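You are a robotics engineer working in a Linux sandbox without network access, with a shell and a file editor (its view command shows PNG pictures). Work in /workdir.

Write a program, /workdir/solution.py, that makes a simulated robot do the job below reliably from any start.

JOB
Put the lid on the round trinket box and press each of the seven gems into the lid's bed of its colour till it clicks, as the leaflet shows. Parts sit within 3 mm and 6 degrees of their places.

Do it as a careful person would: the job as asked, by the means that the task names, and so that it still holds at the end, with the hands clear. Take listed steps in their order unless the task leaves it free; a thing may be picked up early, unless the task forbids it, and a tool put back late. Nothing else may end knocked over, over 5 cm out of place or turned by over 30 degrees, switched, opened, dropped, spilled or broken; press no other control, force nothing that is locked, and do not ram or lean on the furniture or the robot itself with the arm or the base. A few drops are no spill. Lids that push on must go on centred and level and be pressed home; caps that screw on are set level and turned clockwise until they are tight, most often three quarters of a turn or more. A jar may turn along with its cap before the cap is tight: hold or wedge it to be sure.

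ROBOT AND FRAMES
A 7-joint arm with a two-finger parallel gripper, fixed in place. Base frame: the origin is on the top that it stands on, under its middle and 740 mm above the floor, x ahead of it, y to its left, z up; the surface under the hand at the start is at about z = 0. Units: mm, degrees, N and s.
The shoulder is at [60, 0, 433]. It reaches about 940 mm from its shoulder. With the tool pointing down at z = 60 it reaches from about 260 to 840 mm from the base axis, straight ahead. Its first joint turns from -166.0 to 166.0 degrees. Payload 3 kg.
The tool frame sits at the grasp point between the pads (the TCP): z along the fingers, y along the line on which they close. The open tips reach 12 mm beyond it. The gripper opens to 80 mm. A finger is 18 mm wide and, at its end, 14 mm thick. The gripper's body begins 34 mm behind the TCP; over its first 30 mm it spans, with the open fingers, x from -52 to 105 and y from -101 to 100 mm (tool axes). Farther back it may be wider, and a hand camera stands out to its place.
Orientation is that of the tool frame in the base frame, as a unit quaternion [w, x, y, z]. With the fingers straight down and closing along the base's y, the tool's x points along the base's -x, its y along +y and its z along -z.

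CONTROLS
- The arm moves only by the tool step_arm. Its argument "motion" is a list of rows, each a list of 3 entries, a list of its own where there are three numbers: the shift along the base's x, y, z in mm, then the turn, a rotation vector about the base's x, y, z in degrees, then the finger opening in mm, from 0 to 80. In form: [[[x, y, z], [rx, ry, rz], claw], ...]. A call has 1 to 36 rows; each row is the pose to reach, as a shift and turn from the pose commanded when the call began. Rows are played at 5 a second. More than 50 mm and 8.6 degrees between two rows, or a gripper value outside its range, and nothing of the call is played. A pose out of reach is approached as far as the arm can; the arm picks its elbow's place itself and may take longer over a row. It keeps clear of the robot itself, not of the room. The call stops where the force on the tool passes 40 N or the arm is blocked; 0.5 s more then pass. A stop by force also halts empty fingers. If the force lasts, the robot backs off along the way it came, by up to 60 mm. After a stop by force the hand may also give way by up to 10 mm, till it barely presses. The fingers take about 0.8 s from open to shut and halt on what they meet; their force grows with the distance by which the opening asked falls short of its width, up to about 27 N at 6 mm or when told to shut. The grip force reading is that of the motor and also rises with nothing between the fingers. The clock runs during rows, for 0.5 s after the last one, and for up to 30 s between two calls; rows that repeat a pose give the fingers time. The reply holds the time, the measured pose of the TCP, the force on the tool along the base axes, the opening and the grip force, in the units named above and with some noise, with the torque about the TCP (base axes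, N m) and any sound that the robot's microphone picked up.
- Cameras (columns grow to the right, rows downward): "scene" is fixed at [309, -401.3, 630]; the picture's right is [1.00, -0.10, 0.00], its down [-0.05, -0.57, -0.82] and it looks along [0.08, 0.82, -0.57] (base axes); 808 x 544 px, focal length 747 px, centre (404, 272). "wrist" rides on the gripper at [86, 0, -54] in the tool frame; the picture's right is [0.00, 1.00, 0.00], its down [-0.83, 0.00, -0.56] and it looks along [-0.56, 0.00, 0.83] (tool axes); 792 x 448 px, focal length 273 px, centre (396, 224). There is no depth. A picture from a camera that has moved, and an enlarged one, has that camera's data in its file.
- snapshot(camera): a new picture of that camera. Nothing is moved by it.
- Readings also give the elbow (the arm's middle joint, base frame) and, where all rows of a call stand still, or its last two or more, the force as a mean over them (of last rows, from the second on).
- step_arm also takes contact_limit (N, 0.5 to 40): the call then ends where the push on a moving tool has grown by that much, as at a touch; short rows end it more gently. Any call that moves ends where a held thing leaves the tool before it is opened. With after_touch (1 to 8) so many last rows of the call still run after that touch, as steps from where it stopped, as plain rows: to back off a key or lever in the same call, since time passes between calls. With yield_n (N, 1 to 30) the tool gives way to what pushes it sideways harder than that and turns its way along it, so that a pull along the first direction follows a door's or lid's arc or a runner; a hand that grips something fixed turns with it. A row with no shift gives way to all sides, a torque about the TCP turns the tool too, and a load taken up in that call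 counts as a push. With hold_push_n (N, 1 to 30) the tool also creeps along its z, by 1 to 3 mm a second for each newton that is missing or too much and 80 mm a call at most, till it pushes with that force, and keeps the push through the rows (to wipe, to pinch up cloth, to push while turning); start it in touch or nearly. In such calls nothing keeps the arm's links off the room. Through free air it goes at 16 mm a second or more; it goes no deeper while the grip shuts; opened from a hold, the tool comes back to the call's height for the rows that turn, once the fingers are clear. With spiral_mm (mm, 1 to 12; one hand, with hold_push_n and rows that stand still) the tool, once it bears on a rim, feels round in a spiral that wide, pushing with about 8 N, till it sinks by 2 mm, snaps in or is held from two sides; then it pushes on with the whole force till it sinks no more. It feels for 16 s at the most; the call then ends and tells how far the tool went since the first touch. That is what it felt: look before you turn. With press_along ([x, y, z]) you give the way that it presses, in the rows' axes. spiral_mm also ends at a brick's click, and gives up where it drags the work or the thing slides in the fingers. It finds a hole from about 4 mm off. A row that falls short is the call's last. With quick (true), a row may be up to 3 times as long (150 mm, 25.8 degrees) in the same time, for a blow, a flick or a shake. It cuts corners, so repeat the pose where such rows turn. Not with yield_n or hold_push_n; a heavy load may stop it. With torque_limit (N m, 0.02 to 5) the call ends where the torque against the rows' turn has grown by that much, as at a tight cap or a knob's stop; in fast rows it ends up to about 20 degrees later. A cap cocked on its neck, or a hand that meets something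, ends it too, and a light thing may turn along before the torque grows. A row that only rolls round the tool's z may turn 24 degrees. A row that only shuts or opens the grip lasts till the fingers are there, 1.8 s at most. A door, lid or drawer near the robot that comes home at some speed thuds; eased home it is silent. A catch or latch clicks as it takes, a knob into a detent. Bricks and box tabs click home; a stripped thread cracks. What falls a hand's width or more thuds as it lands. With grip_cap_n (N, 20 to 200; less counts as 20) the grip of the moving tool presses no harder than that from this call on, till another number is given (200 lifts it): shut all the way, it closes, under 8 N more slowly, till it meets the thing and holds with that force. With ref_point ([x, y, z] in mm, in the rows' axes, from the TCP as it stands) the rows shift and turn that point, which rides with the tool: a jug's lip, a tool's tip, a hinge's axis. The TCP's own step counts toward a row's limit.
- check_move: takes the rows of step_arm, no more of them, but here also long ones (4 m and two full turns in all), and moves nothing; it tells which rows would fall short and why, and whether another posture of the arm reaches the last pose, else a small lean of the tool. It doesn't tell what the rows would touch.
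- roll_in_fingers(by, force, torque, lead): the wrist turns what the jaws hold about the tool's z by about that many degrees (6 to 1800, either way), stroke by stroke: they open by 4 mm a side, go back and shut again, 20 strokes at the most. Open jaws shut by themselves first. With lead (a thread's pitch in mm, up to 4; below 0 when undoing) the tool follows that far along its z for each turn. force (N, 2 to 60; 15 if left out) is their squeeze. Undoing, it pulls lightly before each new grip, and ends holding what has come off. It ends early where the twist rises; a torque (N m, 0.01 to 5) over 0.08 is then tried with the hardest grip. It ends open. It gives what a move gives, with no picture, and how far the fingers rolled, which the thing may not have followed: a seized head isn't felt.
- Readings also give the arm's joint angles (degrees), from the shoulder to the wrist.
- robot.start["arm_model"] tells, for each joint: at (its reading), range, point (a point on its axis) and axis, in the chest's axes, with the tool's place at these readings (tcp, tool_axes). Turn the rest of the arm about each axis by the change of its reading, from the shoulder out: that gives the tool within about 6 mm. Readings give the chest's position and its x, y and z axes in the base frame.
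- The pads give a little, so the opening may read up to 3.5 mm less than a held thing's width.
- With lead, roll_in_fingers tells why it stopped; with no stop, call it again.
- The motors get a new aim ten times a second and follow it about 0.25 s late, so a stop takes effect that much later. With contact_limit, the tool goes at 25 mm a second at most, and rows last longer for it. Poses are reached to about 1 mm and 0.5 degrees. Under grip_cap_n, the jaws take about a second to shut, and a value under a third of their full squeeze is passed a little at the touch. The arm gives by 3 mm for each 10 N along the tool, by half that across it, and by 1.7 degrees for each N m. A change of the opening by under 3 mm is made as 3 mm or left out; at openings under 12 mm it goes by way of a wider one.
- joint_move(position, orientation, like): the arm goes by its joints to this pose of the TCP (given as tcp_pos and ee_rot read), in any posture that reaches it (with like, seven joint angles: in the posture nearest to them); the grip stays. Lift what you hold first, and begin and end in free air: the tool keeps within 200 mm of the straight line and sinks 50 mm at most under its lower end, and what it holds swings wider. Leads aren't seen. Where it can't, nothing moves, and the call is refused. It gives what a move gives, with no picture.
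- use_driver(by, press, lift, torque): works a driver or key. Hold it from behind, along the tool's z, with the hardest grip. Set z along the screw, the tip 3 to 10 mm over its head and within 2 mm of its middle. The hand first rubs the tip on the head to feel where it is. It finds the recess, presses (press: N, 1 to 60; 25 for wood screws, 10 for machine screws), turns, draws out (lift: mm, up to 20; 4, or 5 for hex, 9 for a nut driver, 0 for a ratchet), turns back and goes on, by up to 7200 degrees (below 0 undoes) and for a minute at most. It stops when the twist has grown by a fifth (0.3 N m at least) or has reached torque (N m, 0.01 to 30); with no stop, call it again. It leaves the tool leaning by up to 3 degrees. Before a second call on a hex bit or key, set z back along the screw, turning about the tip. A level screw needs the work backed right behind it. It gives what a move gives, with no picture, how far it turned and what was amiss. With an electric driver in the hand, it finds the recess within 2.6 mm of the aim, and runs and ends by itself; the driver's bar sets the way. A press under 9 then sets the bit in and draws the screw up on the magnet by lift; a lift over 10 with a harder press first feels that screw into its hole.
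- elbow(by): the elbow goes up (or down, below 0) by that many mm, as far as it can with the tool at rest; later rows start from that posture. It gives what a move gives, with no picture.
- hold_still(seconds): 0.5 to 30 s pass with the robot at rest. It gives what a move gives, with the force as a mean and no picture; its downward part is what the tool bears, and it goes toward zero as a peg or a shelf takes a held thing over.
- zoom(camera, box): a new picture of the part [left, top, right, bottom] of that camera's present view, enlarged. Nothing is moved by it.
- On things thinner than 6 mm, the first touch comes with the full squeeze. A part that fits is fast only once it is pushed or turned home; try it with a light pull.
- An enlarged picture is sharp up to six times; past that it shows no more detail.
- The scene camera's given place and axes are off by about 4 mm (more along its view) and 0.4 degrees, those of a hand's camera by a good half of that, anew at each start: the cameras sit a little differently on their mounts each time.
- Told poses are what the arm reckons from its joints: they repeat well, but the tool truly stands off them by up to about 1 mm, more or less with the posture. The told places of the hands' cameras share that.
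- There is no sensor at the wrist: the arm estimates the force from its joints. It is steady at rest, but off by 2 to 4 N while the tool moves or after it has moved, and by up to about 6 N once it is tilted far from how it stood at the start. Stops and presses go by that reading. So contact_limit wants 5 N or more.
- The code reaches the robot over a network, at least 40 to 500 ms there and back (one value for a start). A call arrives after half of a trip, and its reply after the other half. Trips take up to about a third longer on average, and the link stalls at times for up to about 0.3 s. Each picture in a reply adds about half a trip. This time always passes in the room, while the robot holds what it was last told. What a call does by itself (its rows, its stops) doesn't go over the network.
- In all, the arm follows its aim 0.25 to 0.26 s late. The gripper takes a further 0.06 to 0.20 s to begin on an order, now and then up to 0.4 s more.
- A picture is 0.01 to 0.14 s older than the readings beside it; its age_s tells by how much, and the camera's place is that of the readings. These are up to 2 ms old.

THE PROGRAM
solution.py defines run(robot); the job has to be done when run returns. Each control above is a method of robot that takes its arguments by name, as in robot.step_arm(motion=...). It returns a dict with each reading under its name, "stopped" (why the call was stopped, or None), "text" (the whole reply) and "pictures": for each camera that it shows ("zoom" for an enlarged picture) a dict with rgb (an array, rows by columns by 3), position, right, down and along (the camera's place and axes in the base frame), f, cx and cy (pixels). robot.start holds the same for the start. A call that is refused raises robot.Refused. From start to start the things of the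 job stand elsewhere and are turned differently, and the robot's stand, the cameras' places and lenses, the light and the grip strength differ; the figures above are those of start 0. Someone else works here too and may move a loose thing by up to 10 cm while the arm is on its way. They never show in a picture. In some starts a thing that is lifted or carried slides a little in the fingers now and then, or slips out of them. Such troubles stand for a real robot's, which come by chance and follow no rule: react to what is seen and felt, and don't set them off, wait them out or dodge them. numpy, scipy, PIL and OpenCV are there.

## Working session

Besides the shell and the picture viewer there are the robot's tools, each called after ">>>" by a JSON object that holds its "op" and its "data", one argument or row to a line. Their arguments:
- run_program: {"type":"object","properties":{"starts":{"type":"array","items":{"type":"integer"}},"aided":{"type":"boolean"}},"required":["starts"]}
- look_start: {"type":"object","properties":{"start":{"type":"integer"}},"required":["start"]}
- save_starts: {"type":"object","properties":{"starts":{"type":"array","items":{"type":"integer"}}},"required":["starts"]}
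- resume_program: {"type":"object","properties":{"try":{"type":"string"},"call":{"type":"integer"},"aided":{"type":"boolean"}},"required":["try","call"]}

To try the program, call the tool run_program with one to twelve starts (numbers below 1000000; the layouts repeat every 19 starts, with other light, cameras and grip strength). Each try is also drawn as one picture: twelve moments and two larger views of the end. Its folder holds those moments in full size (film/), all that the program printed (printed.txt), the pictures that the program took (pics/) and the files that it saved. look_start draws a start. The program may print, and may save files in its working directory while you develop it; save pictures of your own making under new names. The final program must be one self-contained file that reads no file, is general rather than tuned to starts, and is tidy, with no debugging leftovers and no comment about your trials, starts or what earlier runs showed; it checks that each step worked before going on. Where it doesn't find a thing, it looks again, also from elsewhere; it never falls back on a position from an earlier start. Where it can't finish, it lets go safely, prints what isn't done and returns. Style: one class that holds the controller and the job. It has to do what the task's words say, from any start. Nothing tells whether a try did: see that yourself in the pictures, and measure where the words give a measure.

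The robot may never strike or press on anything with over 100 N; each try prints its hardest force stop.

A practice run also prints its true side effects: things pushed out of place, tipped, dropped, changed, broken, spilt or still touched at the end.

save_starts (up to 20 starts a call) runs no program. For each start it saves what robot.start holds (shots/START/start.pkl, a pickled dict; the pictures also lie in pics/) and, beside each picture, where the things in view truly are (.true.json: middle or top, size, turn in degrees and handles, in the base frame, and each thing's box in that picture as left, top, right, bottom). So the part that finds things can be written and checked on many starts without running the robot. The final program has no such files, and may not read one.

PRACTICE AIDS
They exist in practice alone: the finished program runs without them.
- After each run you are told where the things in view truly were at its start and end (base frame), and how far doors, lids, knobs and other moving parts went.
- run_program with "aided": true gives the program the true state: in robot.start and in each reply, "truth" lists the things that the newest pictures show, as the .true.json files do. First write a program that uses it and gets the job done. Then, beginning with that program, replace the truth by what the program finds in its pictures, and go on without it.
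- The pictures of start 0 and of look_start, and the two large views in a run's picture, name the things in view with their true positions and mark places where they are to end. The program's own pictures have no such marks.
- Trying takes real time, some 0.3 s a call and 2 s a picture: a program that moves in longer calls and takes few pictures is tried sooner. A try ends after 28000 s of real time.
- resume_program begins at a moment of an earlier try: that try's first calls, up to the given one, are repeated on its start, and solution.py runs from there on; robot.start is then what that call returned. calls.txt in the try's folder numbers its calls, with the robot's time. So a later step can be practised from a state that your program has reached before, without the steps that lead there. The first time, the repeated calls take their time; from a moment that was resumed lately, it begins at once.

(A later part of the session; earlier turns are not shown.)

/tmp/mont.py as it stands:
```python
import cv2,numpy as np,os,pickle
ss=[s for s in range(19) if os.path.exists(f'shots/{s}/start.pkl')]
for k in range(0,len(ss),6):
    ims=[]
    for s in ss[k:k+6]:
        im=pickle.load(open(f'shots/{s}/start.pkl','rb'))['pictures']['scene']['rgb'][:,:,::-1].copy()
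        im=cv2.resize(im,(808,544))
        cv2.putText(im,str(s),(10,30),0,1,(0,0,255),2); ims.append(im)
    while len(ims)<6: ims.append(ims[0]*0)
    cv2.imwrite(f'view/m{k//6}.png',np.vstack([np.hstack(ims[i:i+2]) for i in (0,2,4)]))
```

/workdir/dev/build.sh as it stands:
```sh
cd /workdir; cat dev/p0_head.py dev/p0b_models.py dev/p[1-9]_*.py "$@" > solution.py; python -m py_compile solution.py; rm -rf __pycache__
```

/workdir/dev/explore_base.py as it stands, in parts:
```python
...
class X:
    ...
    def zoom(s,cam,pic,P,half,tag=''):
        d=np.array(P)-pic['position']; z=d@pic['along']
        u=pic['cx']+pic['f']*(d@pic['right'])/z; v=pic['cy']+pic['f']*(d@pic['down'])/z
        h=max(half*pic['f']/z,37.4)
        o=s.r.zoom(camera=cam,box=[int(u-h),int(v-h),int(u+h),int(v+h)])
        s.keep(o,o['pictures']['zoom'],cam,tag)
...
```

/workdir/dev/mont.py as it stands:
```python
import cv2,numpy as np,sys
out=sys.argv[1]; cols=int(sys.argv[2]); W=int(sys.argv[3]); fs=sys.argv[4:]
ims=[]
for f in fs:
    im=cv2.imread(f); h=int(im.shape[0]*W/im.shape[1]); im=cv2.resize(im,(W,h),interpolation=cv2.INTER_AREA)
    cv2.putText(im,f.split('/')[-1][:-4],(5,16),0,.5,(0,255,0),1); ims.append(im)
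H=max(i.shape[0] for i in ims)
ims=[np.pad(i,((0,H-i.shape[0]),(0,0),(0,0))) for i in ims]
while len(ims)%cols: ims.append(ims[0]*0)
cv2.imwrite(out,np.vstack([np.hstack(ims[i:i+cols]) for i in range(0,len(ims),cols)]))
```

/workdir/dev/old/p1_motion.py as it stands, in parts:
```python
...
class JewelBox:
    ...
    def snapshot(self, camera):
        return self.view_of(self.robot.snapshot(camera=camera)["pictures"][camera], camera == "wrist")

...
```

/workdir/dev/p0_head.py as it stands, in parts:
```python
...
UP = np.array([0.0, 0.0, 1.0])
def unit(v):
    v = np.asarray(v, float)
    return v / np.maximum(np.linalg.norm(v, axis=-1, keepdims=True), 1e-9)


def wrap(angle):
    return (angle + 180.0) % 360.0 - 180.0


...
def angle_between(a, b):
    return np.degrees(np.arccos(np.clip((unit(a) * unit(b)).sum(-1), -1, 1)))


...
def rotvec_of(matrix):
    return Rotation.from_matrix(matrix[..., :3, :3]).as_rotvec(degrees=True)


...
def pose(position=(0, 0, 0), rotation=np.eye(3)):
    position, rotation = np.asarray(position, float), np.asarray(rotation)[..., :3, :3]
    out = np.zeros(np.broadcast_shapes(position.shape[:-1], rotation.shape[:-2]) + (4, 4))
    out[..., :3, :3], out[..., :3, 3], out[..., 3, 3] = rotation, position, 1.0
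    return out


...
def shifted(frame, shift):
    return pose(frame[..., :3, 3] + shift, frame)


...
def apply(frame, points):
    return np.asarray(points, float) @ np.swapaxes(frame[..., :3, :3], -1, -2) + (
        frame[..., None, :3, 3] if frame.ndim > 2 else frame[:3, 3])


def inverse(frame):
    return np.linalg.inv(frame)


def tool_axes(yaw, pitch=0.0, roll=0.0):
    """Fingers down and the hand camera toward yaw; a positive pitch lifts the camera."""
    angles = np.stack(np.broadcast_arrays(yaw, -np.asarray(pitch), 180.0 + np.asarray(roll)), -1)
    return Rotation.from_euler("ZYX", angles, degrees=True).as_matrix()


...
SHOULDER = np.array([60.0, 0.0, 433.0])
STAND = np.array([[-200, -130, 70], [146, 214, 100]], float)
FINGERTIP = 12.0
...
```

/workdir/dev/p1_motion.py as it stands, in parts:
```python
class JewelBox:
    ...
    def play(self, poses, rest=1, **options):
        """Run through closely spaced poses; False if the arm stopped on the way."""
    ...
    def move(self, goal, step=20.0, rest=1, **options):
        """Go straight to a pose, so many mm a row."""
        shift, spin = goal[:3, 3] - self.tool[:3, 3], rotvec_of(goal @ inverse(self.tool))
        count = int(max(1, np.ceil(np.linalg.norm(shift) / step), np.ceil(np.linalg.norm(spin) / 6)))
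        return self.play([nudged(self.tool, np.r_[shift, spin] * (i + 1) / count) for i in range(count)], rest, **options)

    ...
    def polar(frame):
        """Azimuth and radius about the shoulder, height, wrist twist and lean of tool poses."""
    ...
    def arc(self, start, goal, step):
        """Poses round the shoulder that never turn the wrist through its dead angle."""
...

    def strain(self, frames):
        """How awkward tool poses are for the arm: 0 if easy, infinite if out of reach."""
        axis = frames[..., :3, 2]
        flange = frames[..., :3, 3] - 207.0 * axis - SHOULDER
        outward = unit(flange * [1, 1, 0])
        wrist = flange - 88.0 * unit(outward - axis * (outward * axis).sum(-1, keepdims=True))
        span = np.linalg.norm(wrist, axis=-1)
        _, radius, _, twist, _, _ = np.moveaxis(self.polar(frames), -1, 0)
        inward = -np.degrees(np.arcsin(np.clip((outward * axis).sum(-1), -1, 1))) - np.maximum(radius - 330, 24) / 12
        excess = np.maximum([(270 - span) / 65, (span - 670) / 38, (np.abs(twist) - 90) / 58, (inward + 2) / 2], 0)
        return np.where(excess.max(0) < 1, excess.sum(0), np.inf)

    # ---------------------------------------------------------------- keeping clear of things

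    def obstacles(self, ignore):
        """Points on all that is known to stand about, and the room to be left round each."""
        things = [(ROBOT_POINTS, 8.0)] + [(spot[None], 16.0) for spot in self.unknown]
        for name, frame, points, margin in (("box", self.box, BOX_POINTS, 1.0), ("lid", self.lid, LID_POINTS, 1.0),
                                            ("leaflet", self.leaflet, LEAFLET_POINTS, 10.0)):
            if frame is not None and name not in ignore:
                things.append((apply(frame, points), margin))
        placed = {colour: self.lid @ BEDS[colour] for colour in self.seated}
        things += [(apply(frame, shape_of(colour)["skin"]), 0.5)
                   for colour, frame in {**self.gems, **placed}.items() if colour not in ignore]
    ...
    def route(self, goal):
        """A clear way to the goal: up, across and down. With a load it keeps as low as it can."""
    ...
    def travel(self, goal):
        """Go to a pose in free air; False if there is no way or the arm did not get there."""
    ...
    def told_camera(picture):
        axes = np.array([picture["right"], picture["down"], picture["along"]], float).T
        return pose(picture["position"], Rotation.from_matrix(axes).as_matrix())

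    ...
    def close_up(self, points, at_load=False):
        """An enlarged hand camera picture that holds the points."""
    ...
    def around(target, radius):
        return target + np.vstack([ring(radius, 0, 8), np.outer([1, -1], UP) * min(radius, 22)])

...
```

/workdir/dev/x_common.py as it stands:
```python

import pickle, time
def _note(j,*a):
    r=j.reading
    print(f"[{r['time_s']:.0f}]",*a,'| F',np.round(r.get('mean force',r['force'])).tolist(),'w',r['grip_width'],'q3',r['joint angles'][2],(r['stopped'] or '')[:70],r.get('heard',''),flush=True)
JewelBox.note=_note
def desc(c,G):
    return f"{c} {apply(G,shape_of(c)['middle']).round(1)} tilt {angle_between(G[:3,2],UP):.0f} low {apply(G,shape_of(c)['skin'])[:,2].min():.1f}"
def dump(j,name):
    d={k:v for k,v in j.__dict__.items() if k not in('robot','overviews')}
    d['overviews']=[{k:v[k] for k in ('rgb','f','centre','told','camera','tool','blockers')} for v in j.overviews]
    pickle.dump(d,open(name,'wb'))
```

View /workdir/runs/012_start27/film.png

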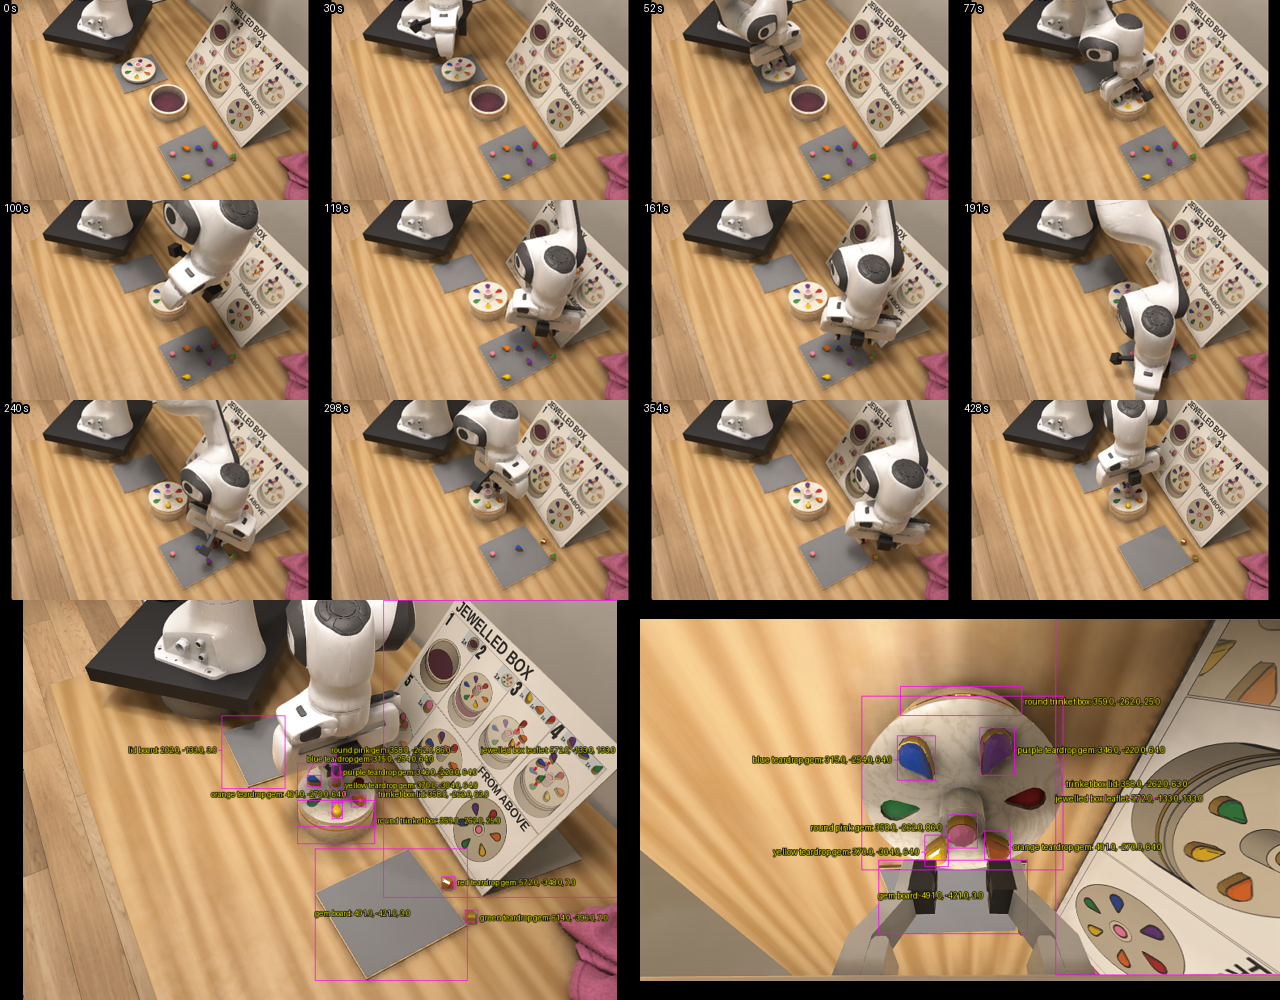

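```bash
cd /workdir; cat > dev/x_peek.py <<'E'
def load(robot,run,name='state.pkl'):
    if 'wrist' not in robot.start.get('pictures',{}):
        robot.start=dict(robot.start,pictures=robot.snapshot(camera='wrist')['pictures'])
    j=JewelBox(robot)
    d=pickle.load(open(f'/workdir/runs/{run}/{name}','rb'))
    for k in ('reading','tool','opening','sounds'): d.pop(k)
    j.__dict__.update(d); return j
E
cat > /tmp/x.py <<'E'
def run(robot):
    j=load(robot,'012_start37'); j.opening=0.
    c=apply(j.tool,[0,0,5.])
    j.close_up(j.around(c,20))
    j.move(shifted(j.tool,UP*25),8); j.note('lifted')
    j.close_up(j.around(apply(j.tool,[0,0,5.]),20))
    r=robot.snapshot(camera='scene'); print([t for t in r['truth'] if 'purple' in t['name']])
    p=r['pictures']['scene']; T=j.told_camera(p); l=apply(inverse(T),j.tool[:3,3]); u=l[:2]/l[2]*p['f']+[p['cx'],p['cy']]
    robot.zoom(camera='scene',box=[int(u[0]-67),int(u[1]-45),int(u[0]+67),int(u[1]+45)])
E
sh dev/build.sh dev/x_common.py dev/x_peek.py /tmp/x.py; ls runs/012_start27/pics | grep png | tail -42 | tr '\n' ' '; awk '$2>180 && $2<225' runs/012_start27/calls.txt | grep zoom
```

```text
111_zoom.png 114_zoom.png 116_zoom.png 118_zoom.png 121_zoom.png 123_zoom.png 130_zoom.png 131_zoom.png 140_zoom.png 147_zoom.png 148_zoom.png 157_zoom.png 165_zoom.png 168_zoom.png 170_zoom.png 172_zoom.png 174_zoom.png 178_zoom.png 180_zoom.png 182_zoom.png 186_zoom.png 188_zoom.png 196_zoom.png 197_zoom.png 206_zoom.png 212_zoom.png 213_zoom.png 222_zoom.png 225_zoom.png 227_zoom.png 230_zoom.png 232_zoom.png 239_zoom.png 242_zoom.png 244_zoom.png 246_zoom.png 252_zoom.png 255_zoom.png 257_zoom.png 259_zoom.png 265_zoom.png 266_zoom.png 97 181.7 s zoom
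99 186.4 s zoom
105 197.4 s zoom
106 197.5 s zoom
114 212.4 s zoom
120 222.3 s zoom
121 222.4 s zoom
```

>>> {"op": "resume_program", "data": {
  "try": "012_start37",
  "call": 149,
  "aided": true
}}

```text
start 37: the program ran to its end; ended at 329 s after 6 calls; force stops 0; side effects: jewel purple is still touched; picture: runs/013_start37/film.png
truly, at the start (base frame, mm): round trinket box middle [223.0, 491.0, 25.0], turned 45.0 degrees; trinket box lid middle [46.0, 336.0, 26.0], turned 47.0 degrees; red teardrop gem middle [234.0, 611.0, 7.0], turned -18.0 degrees; orange teardrop gem middle [332.0, 583.0, 14.0], turned 128.0 degrees; yellow teardrop gem middle [419.0, 660.0, 14.0], turned -148.0 degrees; green teardrop gem middle [422.0, 601.0, 14.0], turned -141.0 degrees; blue teardrop gem middle [290.0, 612.0, 14.0], turned 179.0 degrees; purple teardrop gem middle [277.0, 716.0, 8.0], turned -150.0 degrees; round pink gem middle [383.0, 679.0, 14.0], turned 131.0 degrees; lid board middle [46.0, 336.0, 3.0], turned 47.0 degrees; jewelled box leaflet middle [61.0, 714.0, 133.0], turned 38.0 degrees
truly, at the end (base frame, mm): round trinket box middle [223.0, 492.0, 25.0], turned 45.0 degrees; trinket box lid middle [223.0, 492.0, 63.0], turned 45.0 degrees; red teardrop gem middle [234.0, 611.0, 7.0], turned -18.0 degrees; orange teardrop gem middle [233.0, 534.0, 64.0], turned 46.0 degrees; yellow teardrop gem middle [265.0, 502.0, 64.0], turned 46.0 degrees; green teardrop gem middle [422.0, 601.0, 14.0], turned -141.0 degrees; blue teardrop gem middle [290.0, 612.0, 14.0], turned 179.0 degrees; purple teardrop gem middle [276.0, 713.0, 39.0], turned -157.0 degrees; round pink gem middle [333.0, 684.0, 14.0], turned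 142.0 degrees; gem board middle [350.0, 633.0, 3.0], turned 45.0 degrees; jewelled box leaflet middle [61.0, 714.0, 133.0], turned 38.0 degrees; pink t-shirt middle [352.0, 1006.0, 26.0], its own corners (two of the hem, then the upper outer ends) [[345.0, 1024.0, 1.0], [328.0, 959.0, 1.0], [318.0, 918.0, 5.0], [357.0, 1105.0, 1.0]], the middle of its top edge [272.0, 925.0, 1.0], 24% lying open; lid board middle [46.0, 336.0, 3.0], turned 47.0 degrees
[327] lifted | F [2.0, 0.0, 1.0] w 16.0 q3 1.7  
[{'name': 'purple teardrop gem', 'centre': [276.0, 713.0, 39.0], 'size': [24.0, 18.0, 16.0], 'yaw': -158.0, 'tilt': 85, 'foot_top_z': [24.0, 55.0]}]
```

```bash
cd /workdir; ls runs/013_start37/pics; python dev/mont.py view/m.png 3 640 runs/013_start37/pics/*zoom.png runs/012_start27/pics/{130,131,147,148,196,197}_zoom.png
```

```text
185_wrist.json
185_wrist.png
186_zoom.json
186_zoom.png
188_zoom.json
188_zoom.png
189_scene.json
189_scene.png
190_zoom.json
190_zoom.png
```

View /workdir/view/m.png

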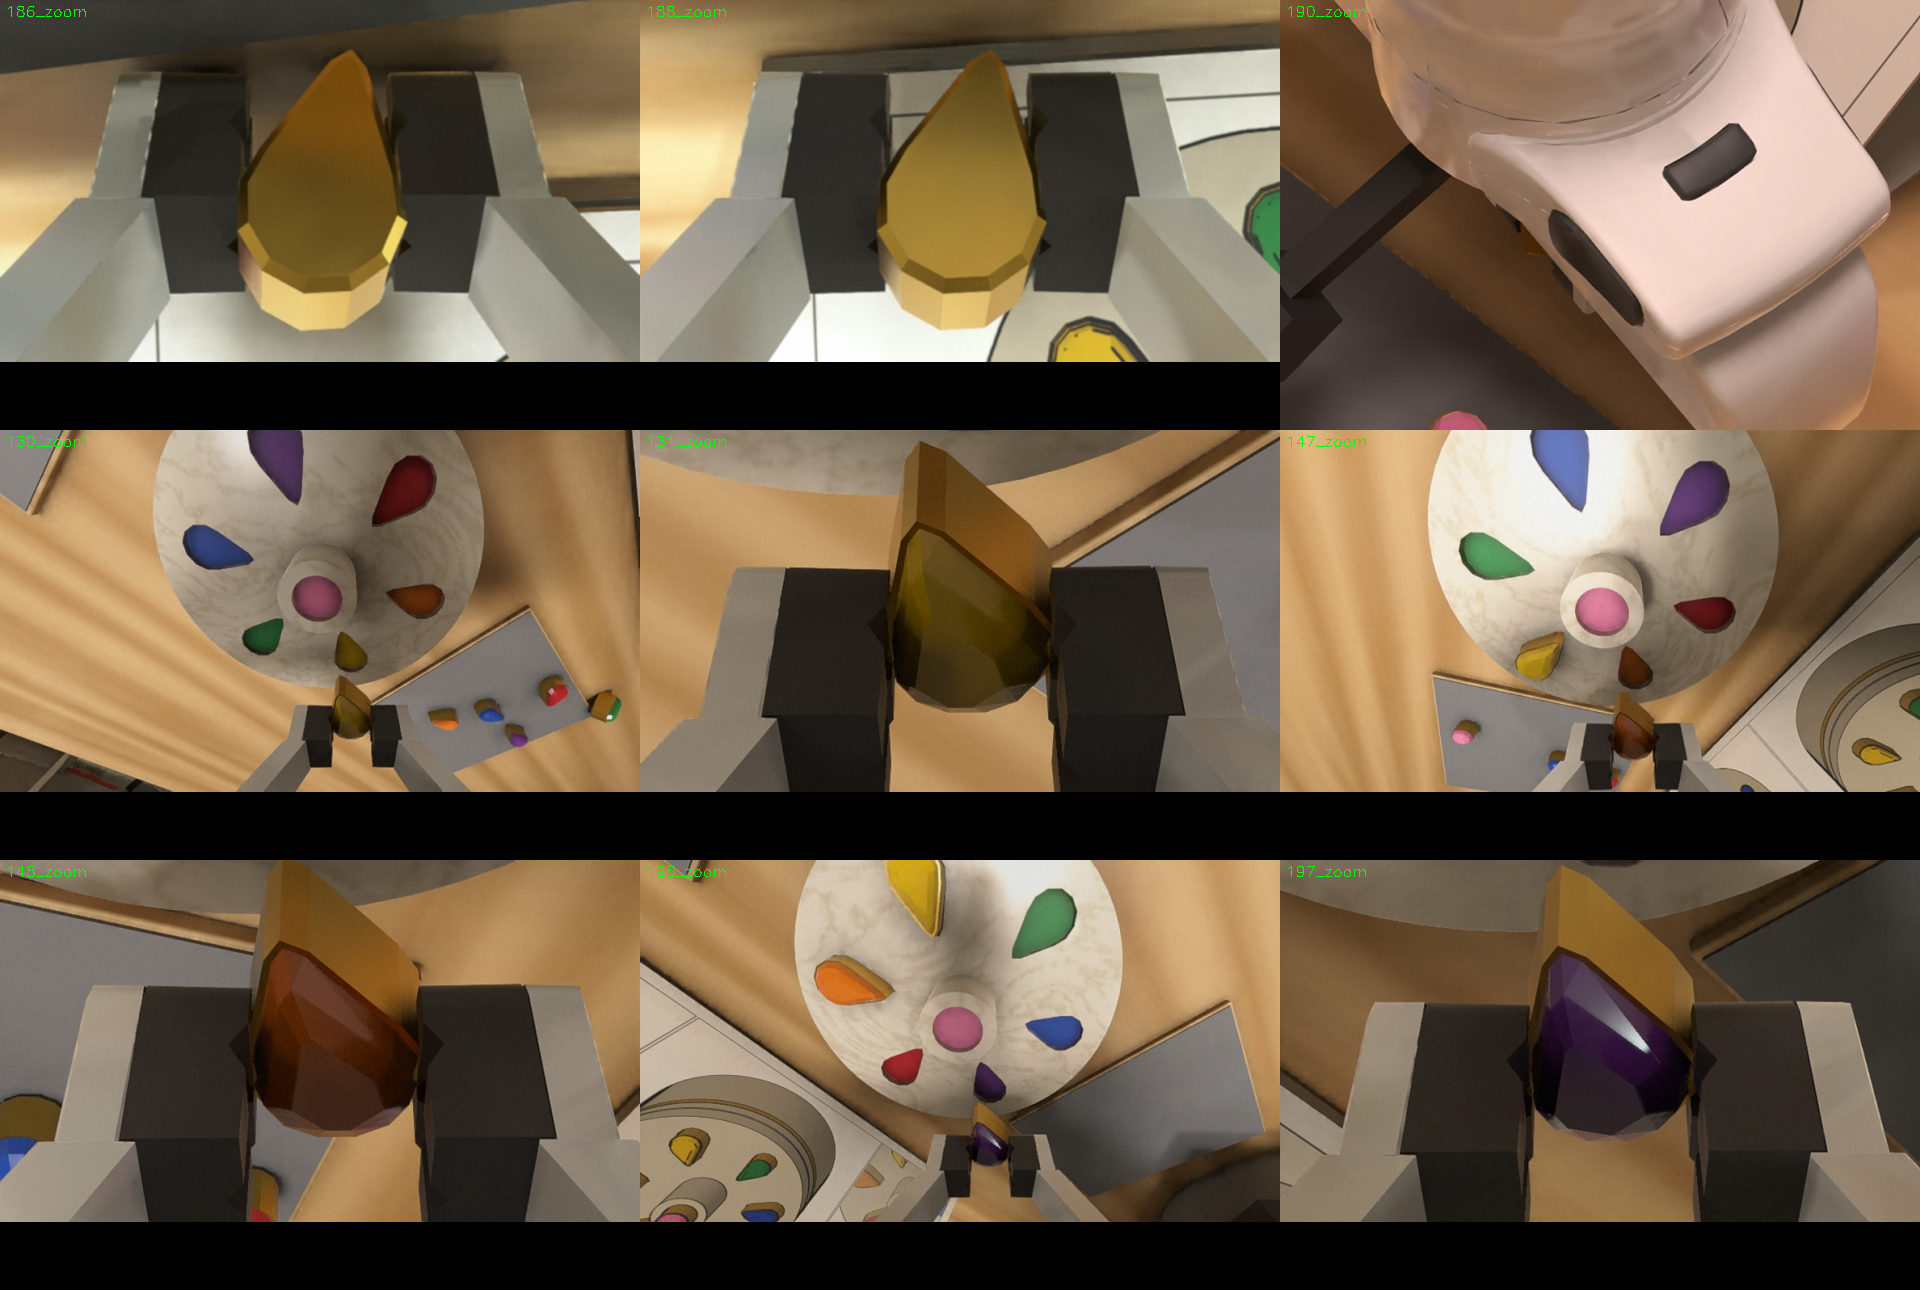

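```bash
cd /workdir; awk '$2>335 && $2<372' runs/012_start22/calls.txt; cat > /tmp/x.py <<'E'
def run(robot):
    j=load(robot,'012_start22'); j.opening=0.
    print(j.reading['joint angles'],j.polar(j.tool).round())
    j.gems.pop('orange')
    end=pose([-10,-516,30],tool_axes(260,50))
    way=j.route(end)
    rows=[[(p[:3,3]-j.tool[:3,3]).tolist(),rotvec_of(p@inverse(j.tool)).tolist(),0] for p in way[::-2][::-1]]
    print(len(way)); r=robot.check_move(motion=rows); print({k:v for k,v in r.items()})
    for i in range(0,len(way),5):
        ok=j.play(way[i:i+5],1); print(ok,j.reading['joint angles'],j.polar(j.tool).round(),[l for l in j.reading['text'].split('\n') if 'reach' in l or 'stop' in l])
        if not ok: break
E
sh dev/build.sh dev/x_common.py dev/x_peek.py /tmp/x.py
```

```text
164 335.9 s step_arm
165 336.2 s zoom
166 337.8 s step_arm
167 340.4 s step_arm
168 342.4 s step_arm
169 344.2 s step_arm
170 344.5 s zoom
171 344.9 s zoom
172 349.6 s step_arm
173 350.5 s step_arm
174 351.5 s step_arm
175 352.5 s step_arm
176 353.7 s step_arm
177 358.8 s step_arm
178 363.8 s step_arm
179 365.2 s step_arm
180 367.8 s step_arm
181 369.8 s step_arm
182 371.4 s step_arm
```

>>> {"op": "resume_program", "data": {
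  "try": "012_start22",
  "call": 171
}}

```text
start 22: the program ran to its end; ended at 349 s after 4 calls; force stops 0; side effects: jewel orange is still touched; picture: runs/014_start22/film.png
truly, at the start (base frame, mm): round trinket box middle [190.0, -455.0, 25.0], turned -90.0 degrees; trinket box lid middle [194.0, -230.0, 26.0], turned -97.0 degrees; red teardrop gem middle [282.0, -674.0, 14.0], turned 96.0 degrees; orange teardrop gem middle [214.0, -582.0, 14.0], turned -72.0 degrees; yellow teardrop gem middle [162.0, -597.0, 14.0], turned -165.0 degrees; green teardrop gem middle [260.0, -617.0, 14.0], turned -44.0 degrees; blue teardrop gem middle [124.0, -597.0, 14.0], turned 83.0 degrees; purple teardrop gem middle [135.0, -712.0, 14.0], turned 44.0 degrees; round pink gem middle [120.0, -671.0, 14.0], turned 169.0 degrees
truly, at the end (base frame, mm): round trinket box middle [190.0, -455.0, 25.0], turned -90.0 degrees; trinket box lid middle [191.0, -455.0, 63.0], turned -90.0 degrees; red teardrop gem middle [282.0, -674.0, 14.0], turned 96.0 degrees; orange teardrop gem middle [15.0, -526.0, 36.0], turned -40.0 degrees; yellow teardrop gem middle [162.0, -597.0, 14.0], turned -165.0 degrees; green teardrop gem middle [260.0, -617.0, 14.0], turned -44.0 degrees; blue teardrop gem middle [124.0, -597.0, 14.0], turned 83.0 degrees; purple teardrop gem middle [135.0, -712.0, 14.0], turned 44.0 degrees; round pink gem middle [120.0, -671.0, 14.0], turned 169.0 degrees; gem board middle [200.0, -645.0, 3.0], turned -90.0 degrees; lid board middle [194.0, -230.0, 3.0], turned -97.0 degrees; jewelled box leaflet middle [459.0, -418.0, 133.0], turned -91.0 degrees
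[-124.8, 50.2, 26.9, 122.0, -4.6, 17.0, -102.1] [-91. 529.  39.  46.   0. -20.]
15
{'stopped': None, 'text': 'would fall short: row 7, 8 (row 7: joint 1, 5 at its end (1 is at the shoulder); short by 4.0 mm and 4.0 degrees; no clear posture reaches the last pose from here; it does with the tool turned by [-2.0, -9.0, 12.0] degrees about the base axes)', 'would fall short': 'row 7, 8 (row 7: joint 1, 5 at its end (1 is at the shoulder); short by 4.0 mm and 4.0 degrees; no clear posture reaches the last pose from here; it does with the tool turned by [-2.0, -9.0, 12.0] degrees about the base axes)', 'pictures': {}}
True [-114.3, 48.5, 13.1, 130.5, -19.7, -13.2, -116.1] [-93. 527.  39.  77. -18. -10.] []
False [-101.9, 51.0, 2.8, 133.7, -10.5, -32.8, -137.5] [-95. 523.  40.  97. -29.  -3.] ['out of reach, approached as far as the arm can: row 4 (row 4: joint 6 at its end (1 is at the shoulder); short by 4.0 mm and 6.0 degrees)']
```

```bash
cd /workdir; python - <<'E'
p='dev/p1_motion.py'; s=open(p).read()
a=s.index('    def strain(self'); b=s.index('    # ---------------------------------------------------------------- keeping clear')
s=s[:a]+'''    def strain(self, frames):
        """How awkward tool poses are for the arm: 0 if easy, infinite if out of reach."""
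        axis = frames[..., None, :3, 2]
        flange = frames[..., None, :3, 3] - TOOL_LENGTH * axis - SHOULDER
        ahead = unit(np.cross(axis, np.cross(UP, flange)))
        offsets = np.arange(-60.0, 61.0, 10.0)
        link = ahead * np.cos(np.radians(offsets))[:, None] + np.cross(ahead, axis) * np.sin(np.radians(offsets))[:, None]
        pin, wrist = np.cross(link, axis), flange - WRIST_LINK * link
        span, line, across = np.linalg.norm(wrist, axis=-1), unit(wrist), unit(np.cross(UP, wrist))
        down = np.cross(across, line)
        bend = np.arccos(np.clip((span ** 2 + FOREARM ** 2 - UPPER_ARM ** 2) / (2 * FOREARM * span), -1, 1)) + np.radians(FOREARM_KINK)
        needed = -dot(line, pin) / np.tan(bend) / np.hypot(dot(down, pin), dot(across, pin))
        elbow = np.arcsin(np.clip(needed, -1, 1)) - np.arctan2(dot(down, pin), dot(across, pin))
        forearm = (np.cos(bend)[..., None] * line
                   + np.sin(bend)[..., None] * (np.cos(elbow)[..., None] * down + np.sin(elbow)[..., None] * across))
        nod = np.degrees(np.arctan2(dot(np.cross(forearm, axis), pin), dot(forearm, axis)))
        twist = self.polar(frames)[..., 3:4]
        roll = np.maximum(np.abs(twist), np.abs(twist - offsets))
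        excess = np.maximum([(260 - span) / 52, (span - 660) / 46, (np.abs(np.degrees(elbow)) - 15) / 30, (-14 - nod) / 15,
                             (roll - 90) / 60, np.abs(needed) * 10 - 9 + 0 * span, np.abs(offsets) / 120 + 0 * span], 0)
        return np.where(excess.max(0) < 1, excess.sum(0), np.inf).min(-1)

'''+s[b:]
open(p,'w').write(s)
p='dev/p0_head.py'; s=open(p).read()
s=s.replace('''def wrap(angle):''','''def dot(a, b):
    return (a * b).sum(-1)


def wrap(angle):''')
s=s.replace("np.clip((unit(a) * unit(b)).sum(-1), -1, 1)","np.clip(dot(unit(a), unit(b)), -1, 1)")
s=s.replace('''STAND = np''','''UPPER_ARM, FOREARM, FOREARM_KINK, WRIST_LINK, TOOL_LENGTH = 326.6, 392.8, 12.1, 88.0, 207.0
STAND = np''')
open(p,'w').write(s)
E
cat > /tmp/x.py <<'E'
def run(robot):
    j=JewelBox(robot)
    j.travel(pose([560,0,150],tool_axes(225))); print(j.reading['joint angles'])
    rng=np.random.default_rng(0); out=[]
    for k in range(500):
        r=rng.uniform(200,800); pit=rng.uniform(-22,50)*(rng.random()<.8); roll=rng.uniform(-15,15)*(rng.random()<.5); yaw=rng.uniform(0,360); z=rng.choice([15,15,60,120])
        end=pose([60+r,0,z],tool_axes(yaw,pit,roll)); st=j.strain(end)
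        if abs(j.polar(end)[3])>155: continue
        way=j.arc(j.tool,end,25)[::-2][::-1]
        rows=[[(p[:3,3]-j.tool[:3,3]).tolist(),rotvec_of(p@inverse(j.tool)).tolist(),80] for p in way]
        try: t=robot.check_move(motion=rows)['text']
        except robot.Refused as e: t='REFUSED '+str(e)
        out.append((r,z,yaw,pit,roll,st,t,len(rows)))
    pickle.dump(out,open('chk.pkl','wb'))
E
sh dev/build.sh dev/x_common.py dev/x_peek.py /tmp/x.py
```

```text
(no output)
```

>>> {"op": "run_program", "data": {
  "starts": [6],
  "aided": true
}}

```text
start 6: the program ran to its end; ended at 33 s after 424 calls; force stops 0; side effects: none; picture: runs/015_start6/film.png
truly, at the start (base frame, mm): round trinket box middle [505.0, 90.0, 25.0], turned 0.0 degrees; trinket box lid middle [303.0, 105.0, 26.0], turned -9.0 degrees; red teardrop gem middle [741.0, 9.0, 14.0], turned 51.0 degrees; orange teardrop gem middle [644.0, 100.0, 14.0], turned 60.0 degrees; yellow teardrop gem middle [767.0, 96.0, 14.0], turned -75.0 degrees; green teardrop gem middle [656.0, 196.0, 12.0], turned 158.0 degrees; blue teardrop gem middle [760.0, 143.0, 14.0], turned -50.0 degrees; purple teardrop gem middle [753.0, 211.0, 6.0], turned -11.0 degrees; round pink gem middle [606.0, 166.0, 10.0], turned -112.0 degrees; lid board middle [303.0, 105.0, 3.0], turned -9.0 degrees; gem board middle [695.0, 100.0, 3.0], turned 0.0 degrees; jewelled box leaflet middle [461.0, 347.0, 133.0], turned -2.0 degrees
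truly, at the end (base frame, mm): round trinket box middle [505.0, 90.0, 25.0], turned 0.0 degrees; trinket box lid middle [303.0, 105.0, 26.0], turned -9.0 degrees; red teardrop gem middle [741.0, 9.0, 14.0], turned 51.0 degrees; orange teardrop gem middle [644.0, 100.0, 14.0], turned 60.0 degrees; yellow teardrop gem middle [767.0, 96.0, 14.0], turned -75.0 degrees; green teardrop gem middle [656.0, 196.0, 12.0], turned 158.0 degrees; blue teardrop gem middle [760.0, 143.0, 14.0], turned -50.0 degrees; purple teardrop gem middle [753.0, 211.0, 6.0], turned -11.0 degrees; round pink gem middle [606.0, 166.0, 10.0], turned -112.0 degrees; gem board middle [695.0, 100.0, 3.0], turned 0.0 degrees; lid board middle [303.0, 105.0, 3.0], turned -9.0 degrees; jewelled box leaflet middle [461.0, 347.0, 133.0], turned -2.0 degrees
[2.8, 23.7, -2.3, 136.2, 2.9, 20.2, -47.1]
```

```bash
cd /workdir; cat > /tmp/a.py <<'E'
import pickle,numpy as np
exec(''.join(open('/workdir/dev/'+f).read() for f in ('p0_head.py','p0b_models.py','p1_motion.py')))
j=JewelBox.__new__(JewelBox)
o=pickle.load(open('runs/015_start6/chk.pkl','rb'))
import collections; c=collections.Counter()
for r,z,yaw,pit,roll,st,t,n in o:
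    st=j.strain(pose([60+r,0,z],tool_axes(yaw,pit,roll)))
    ok='fall short' not in t and 'REF' not in t
    c[(ok,'inf' if st==np.inf else round(float(st)*2)/2)]+=1
    if not ok and st<np.inf: print(np.round([r,z,yaw,pit,roll]),round(float(st),2),n,t[:150])
print(sorted(c.items(),key=str))
for r,z,yaw,pit,roll,st,t,n in o:
    if 'fall short' not in t and 'REF' not in t and st==np.inf: print('ok',np.round([r,z,yaw,pit,roll]))
E
python /tmp/a.py | head -90
```

```text
[((False, 'inf'), 33), ((True, 'inf'), 62), ((True, 0.0), 173), ((True, 0.5), 78), ((True, 1.0), 58), ((True, 1.5), 13), ((True, 2.0), 6)]
ok [217.  15. 138. -13.   0.]
ok [726.  60. 287. -18. -10.]
ok [464. 120. 358.  47.  -0.]
ok [769.  15. 283.  11.  -0.]
ok [217.  60. 334.  30.   0.]
ok [576. 120. 305.  47.   0.]
ok [206. 120. 253.   4.   5.]
ok [285.  60. 328.  26. -10.]
ok [437.  15. 330.  41.   0.]
ok [276.  15. 179. -17.   0.]
ok [256.  60. 356.  20.   9.]
ok [775.  60. 301.   0.   0.]
ok [478.  60.  70.  -1.   0.]
ok [356.  15.  70. -11.  -0.]
ok [777.  15.  10.   0. -14.]
ok [631. 120.  72.   7.  -0.]
ok [558.  60. 344.  40.   0.]
ok [730.  60. 232.  19.  -0.]
ok [336.  15. 203. -20.   8.]
ok [660.  15.  16.  13.  -6.]
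ok [686.  60.   1.  43.  -0.]
ok [780.  60. 204.   0.  -6.]
ok [366. 120.   5.  29.  -0.]
ok [764.  60. 256.  23.   0.]
ok [610.  15.   8.  36.  -0.]
ok [268.  60. 316.  16.   0.]
ok [224.  60. 213.  -8.  -0.]
ok [212. 120. 335.  -0.  -0.]
ok [231.  15. 134.  -6. -10.]
ok [782.  15. 313.  -3.   8.]
ok [239. 120.  70.  33.  11.]
ok [635.  15.  17.   0.   8.]
ok [348.  15. 322.  34.  12.]
ok [409.  15. 189. -21.  -1.]
ok [764.  15. 247.  25.  13.]
ok [238.  15. 303.  32.   5.]
ok [495.  15.  16.  40.  -4.]
ok [378. 120.  71.  -0.  -6.]
ok [402.  15.  14.  46.  11.]
ok [362.  15.  92.   2. -12.]
ok [716.  15. 249.  30.  -3.]
ok [455. 120.  71.  -2.  -5.]
ok [367.  15. 331.  42.   0.]
ok [219.  15. 174.   0. -11.]
ok [214.  15. 238.  -0.   1.]
ok [227.  15. 232.  -1.   6.]
ok [546.  15. 306.  45.  14.]
ok [424.  15. 338.  18.   4.]
ok [470.  15.  15.  -0.   5.]
ok [319.  60.  72.  -6.   0.]
ok [721.  60.  24.  39. -11.]
ok [764.  15. 156.   0.   5.]
ok [756.  15.  17.  45.   1.]
ok [223.  15. 213. -11. -13.]
ok [501.  15. 299.  41.  -0.]
ok [697.  15.   1. -21.  -9.]
ok [464.  15. 178. -21.   0.]
ok [774.  60. 254.   6.  -0.]
ok [412. 120. 346.  34.   1.]
ok [253.  60. 307.  16.   6.]
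ok [261.  15. 357.  19.  -0.]
ok [585.  15. 319.  46.  13.]
```

```bash
cd /workdir; awk '$2>420 && $2<475' runs/012_start37/calls.txt | grep zoom; ls runs/012_start37/pics | grep png | tr '\n' ' ' | cut -c600-1500
```

```text
195 431.8 s zoom
197 436.8 s zoom
199 442.3 s zoom
201 446.0 s zoom
203 450.8 s zoom
205 454.9 s zoom
207 459.6 s zoom
209 465.3 s zoom
211 470.4 s zoom
213 473.2 s zoom
ng 157_zoom.png 159_zoom.png 162_zoom.png 169_zoom.png 170_zoom.png 179_zoom.png 187_zoom.png 189_zoom.png 193_zoom.png 195_zoom.png 204_zoom.png 206_zoom.png 209_zoom.png 212_zoom.png 219_zoom.png 221_zoom.png 224_zoom.png 226_zoom.png 234_zoom.png 236_zoom.png 238_zoom.png 240_zoom.png 243_zoom.png 245_zoom.png 247_zoom.png 249_zoom.png 251_zoom.png 253_zoom.png 256_zoom.png 258_zoom.png 260_zoom.png 262_zoom.png 264_zoom.png 266_zoom.png 269_zoom.png 272_zoom.png 274_zoom.png 276_zoom.png 279_zoom.png 282_zoom.png 285_zoom.png 287_zoom.png 289_zoom.png 291_zoom.png 294_zoom.png 297_zoom.png 299_zoom.png 301_zoom.png 303_zoom.png 305_zoom.png 308_zoom.png 311_zoom.png 313_zoom.png 315_zoom.png 318_zoom.png 320_zoom.png 322_zoom.png 324_zoom.png 327_zoom.png 329_zoom.png 331_zoom.png 333_zoom.png 335_zoom.png 338_zoom.png 340_zoom.png 342_zoom.png 345_zoom.png 347_zoom.png 349_zoom.png 3
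```

```bash
cd /workdir; python dev/mont.py view/m.png 4 480 runs/012_start37/pics/{234,236,238,240,243,245,247,249,251,253,256,258,260,262,264,266}_zoom.png
```

```text
(no output)
```

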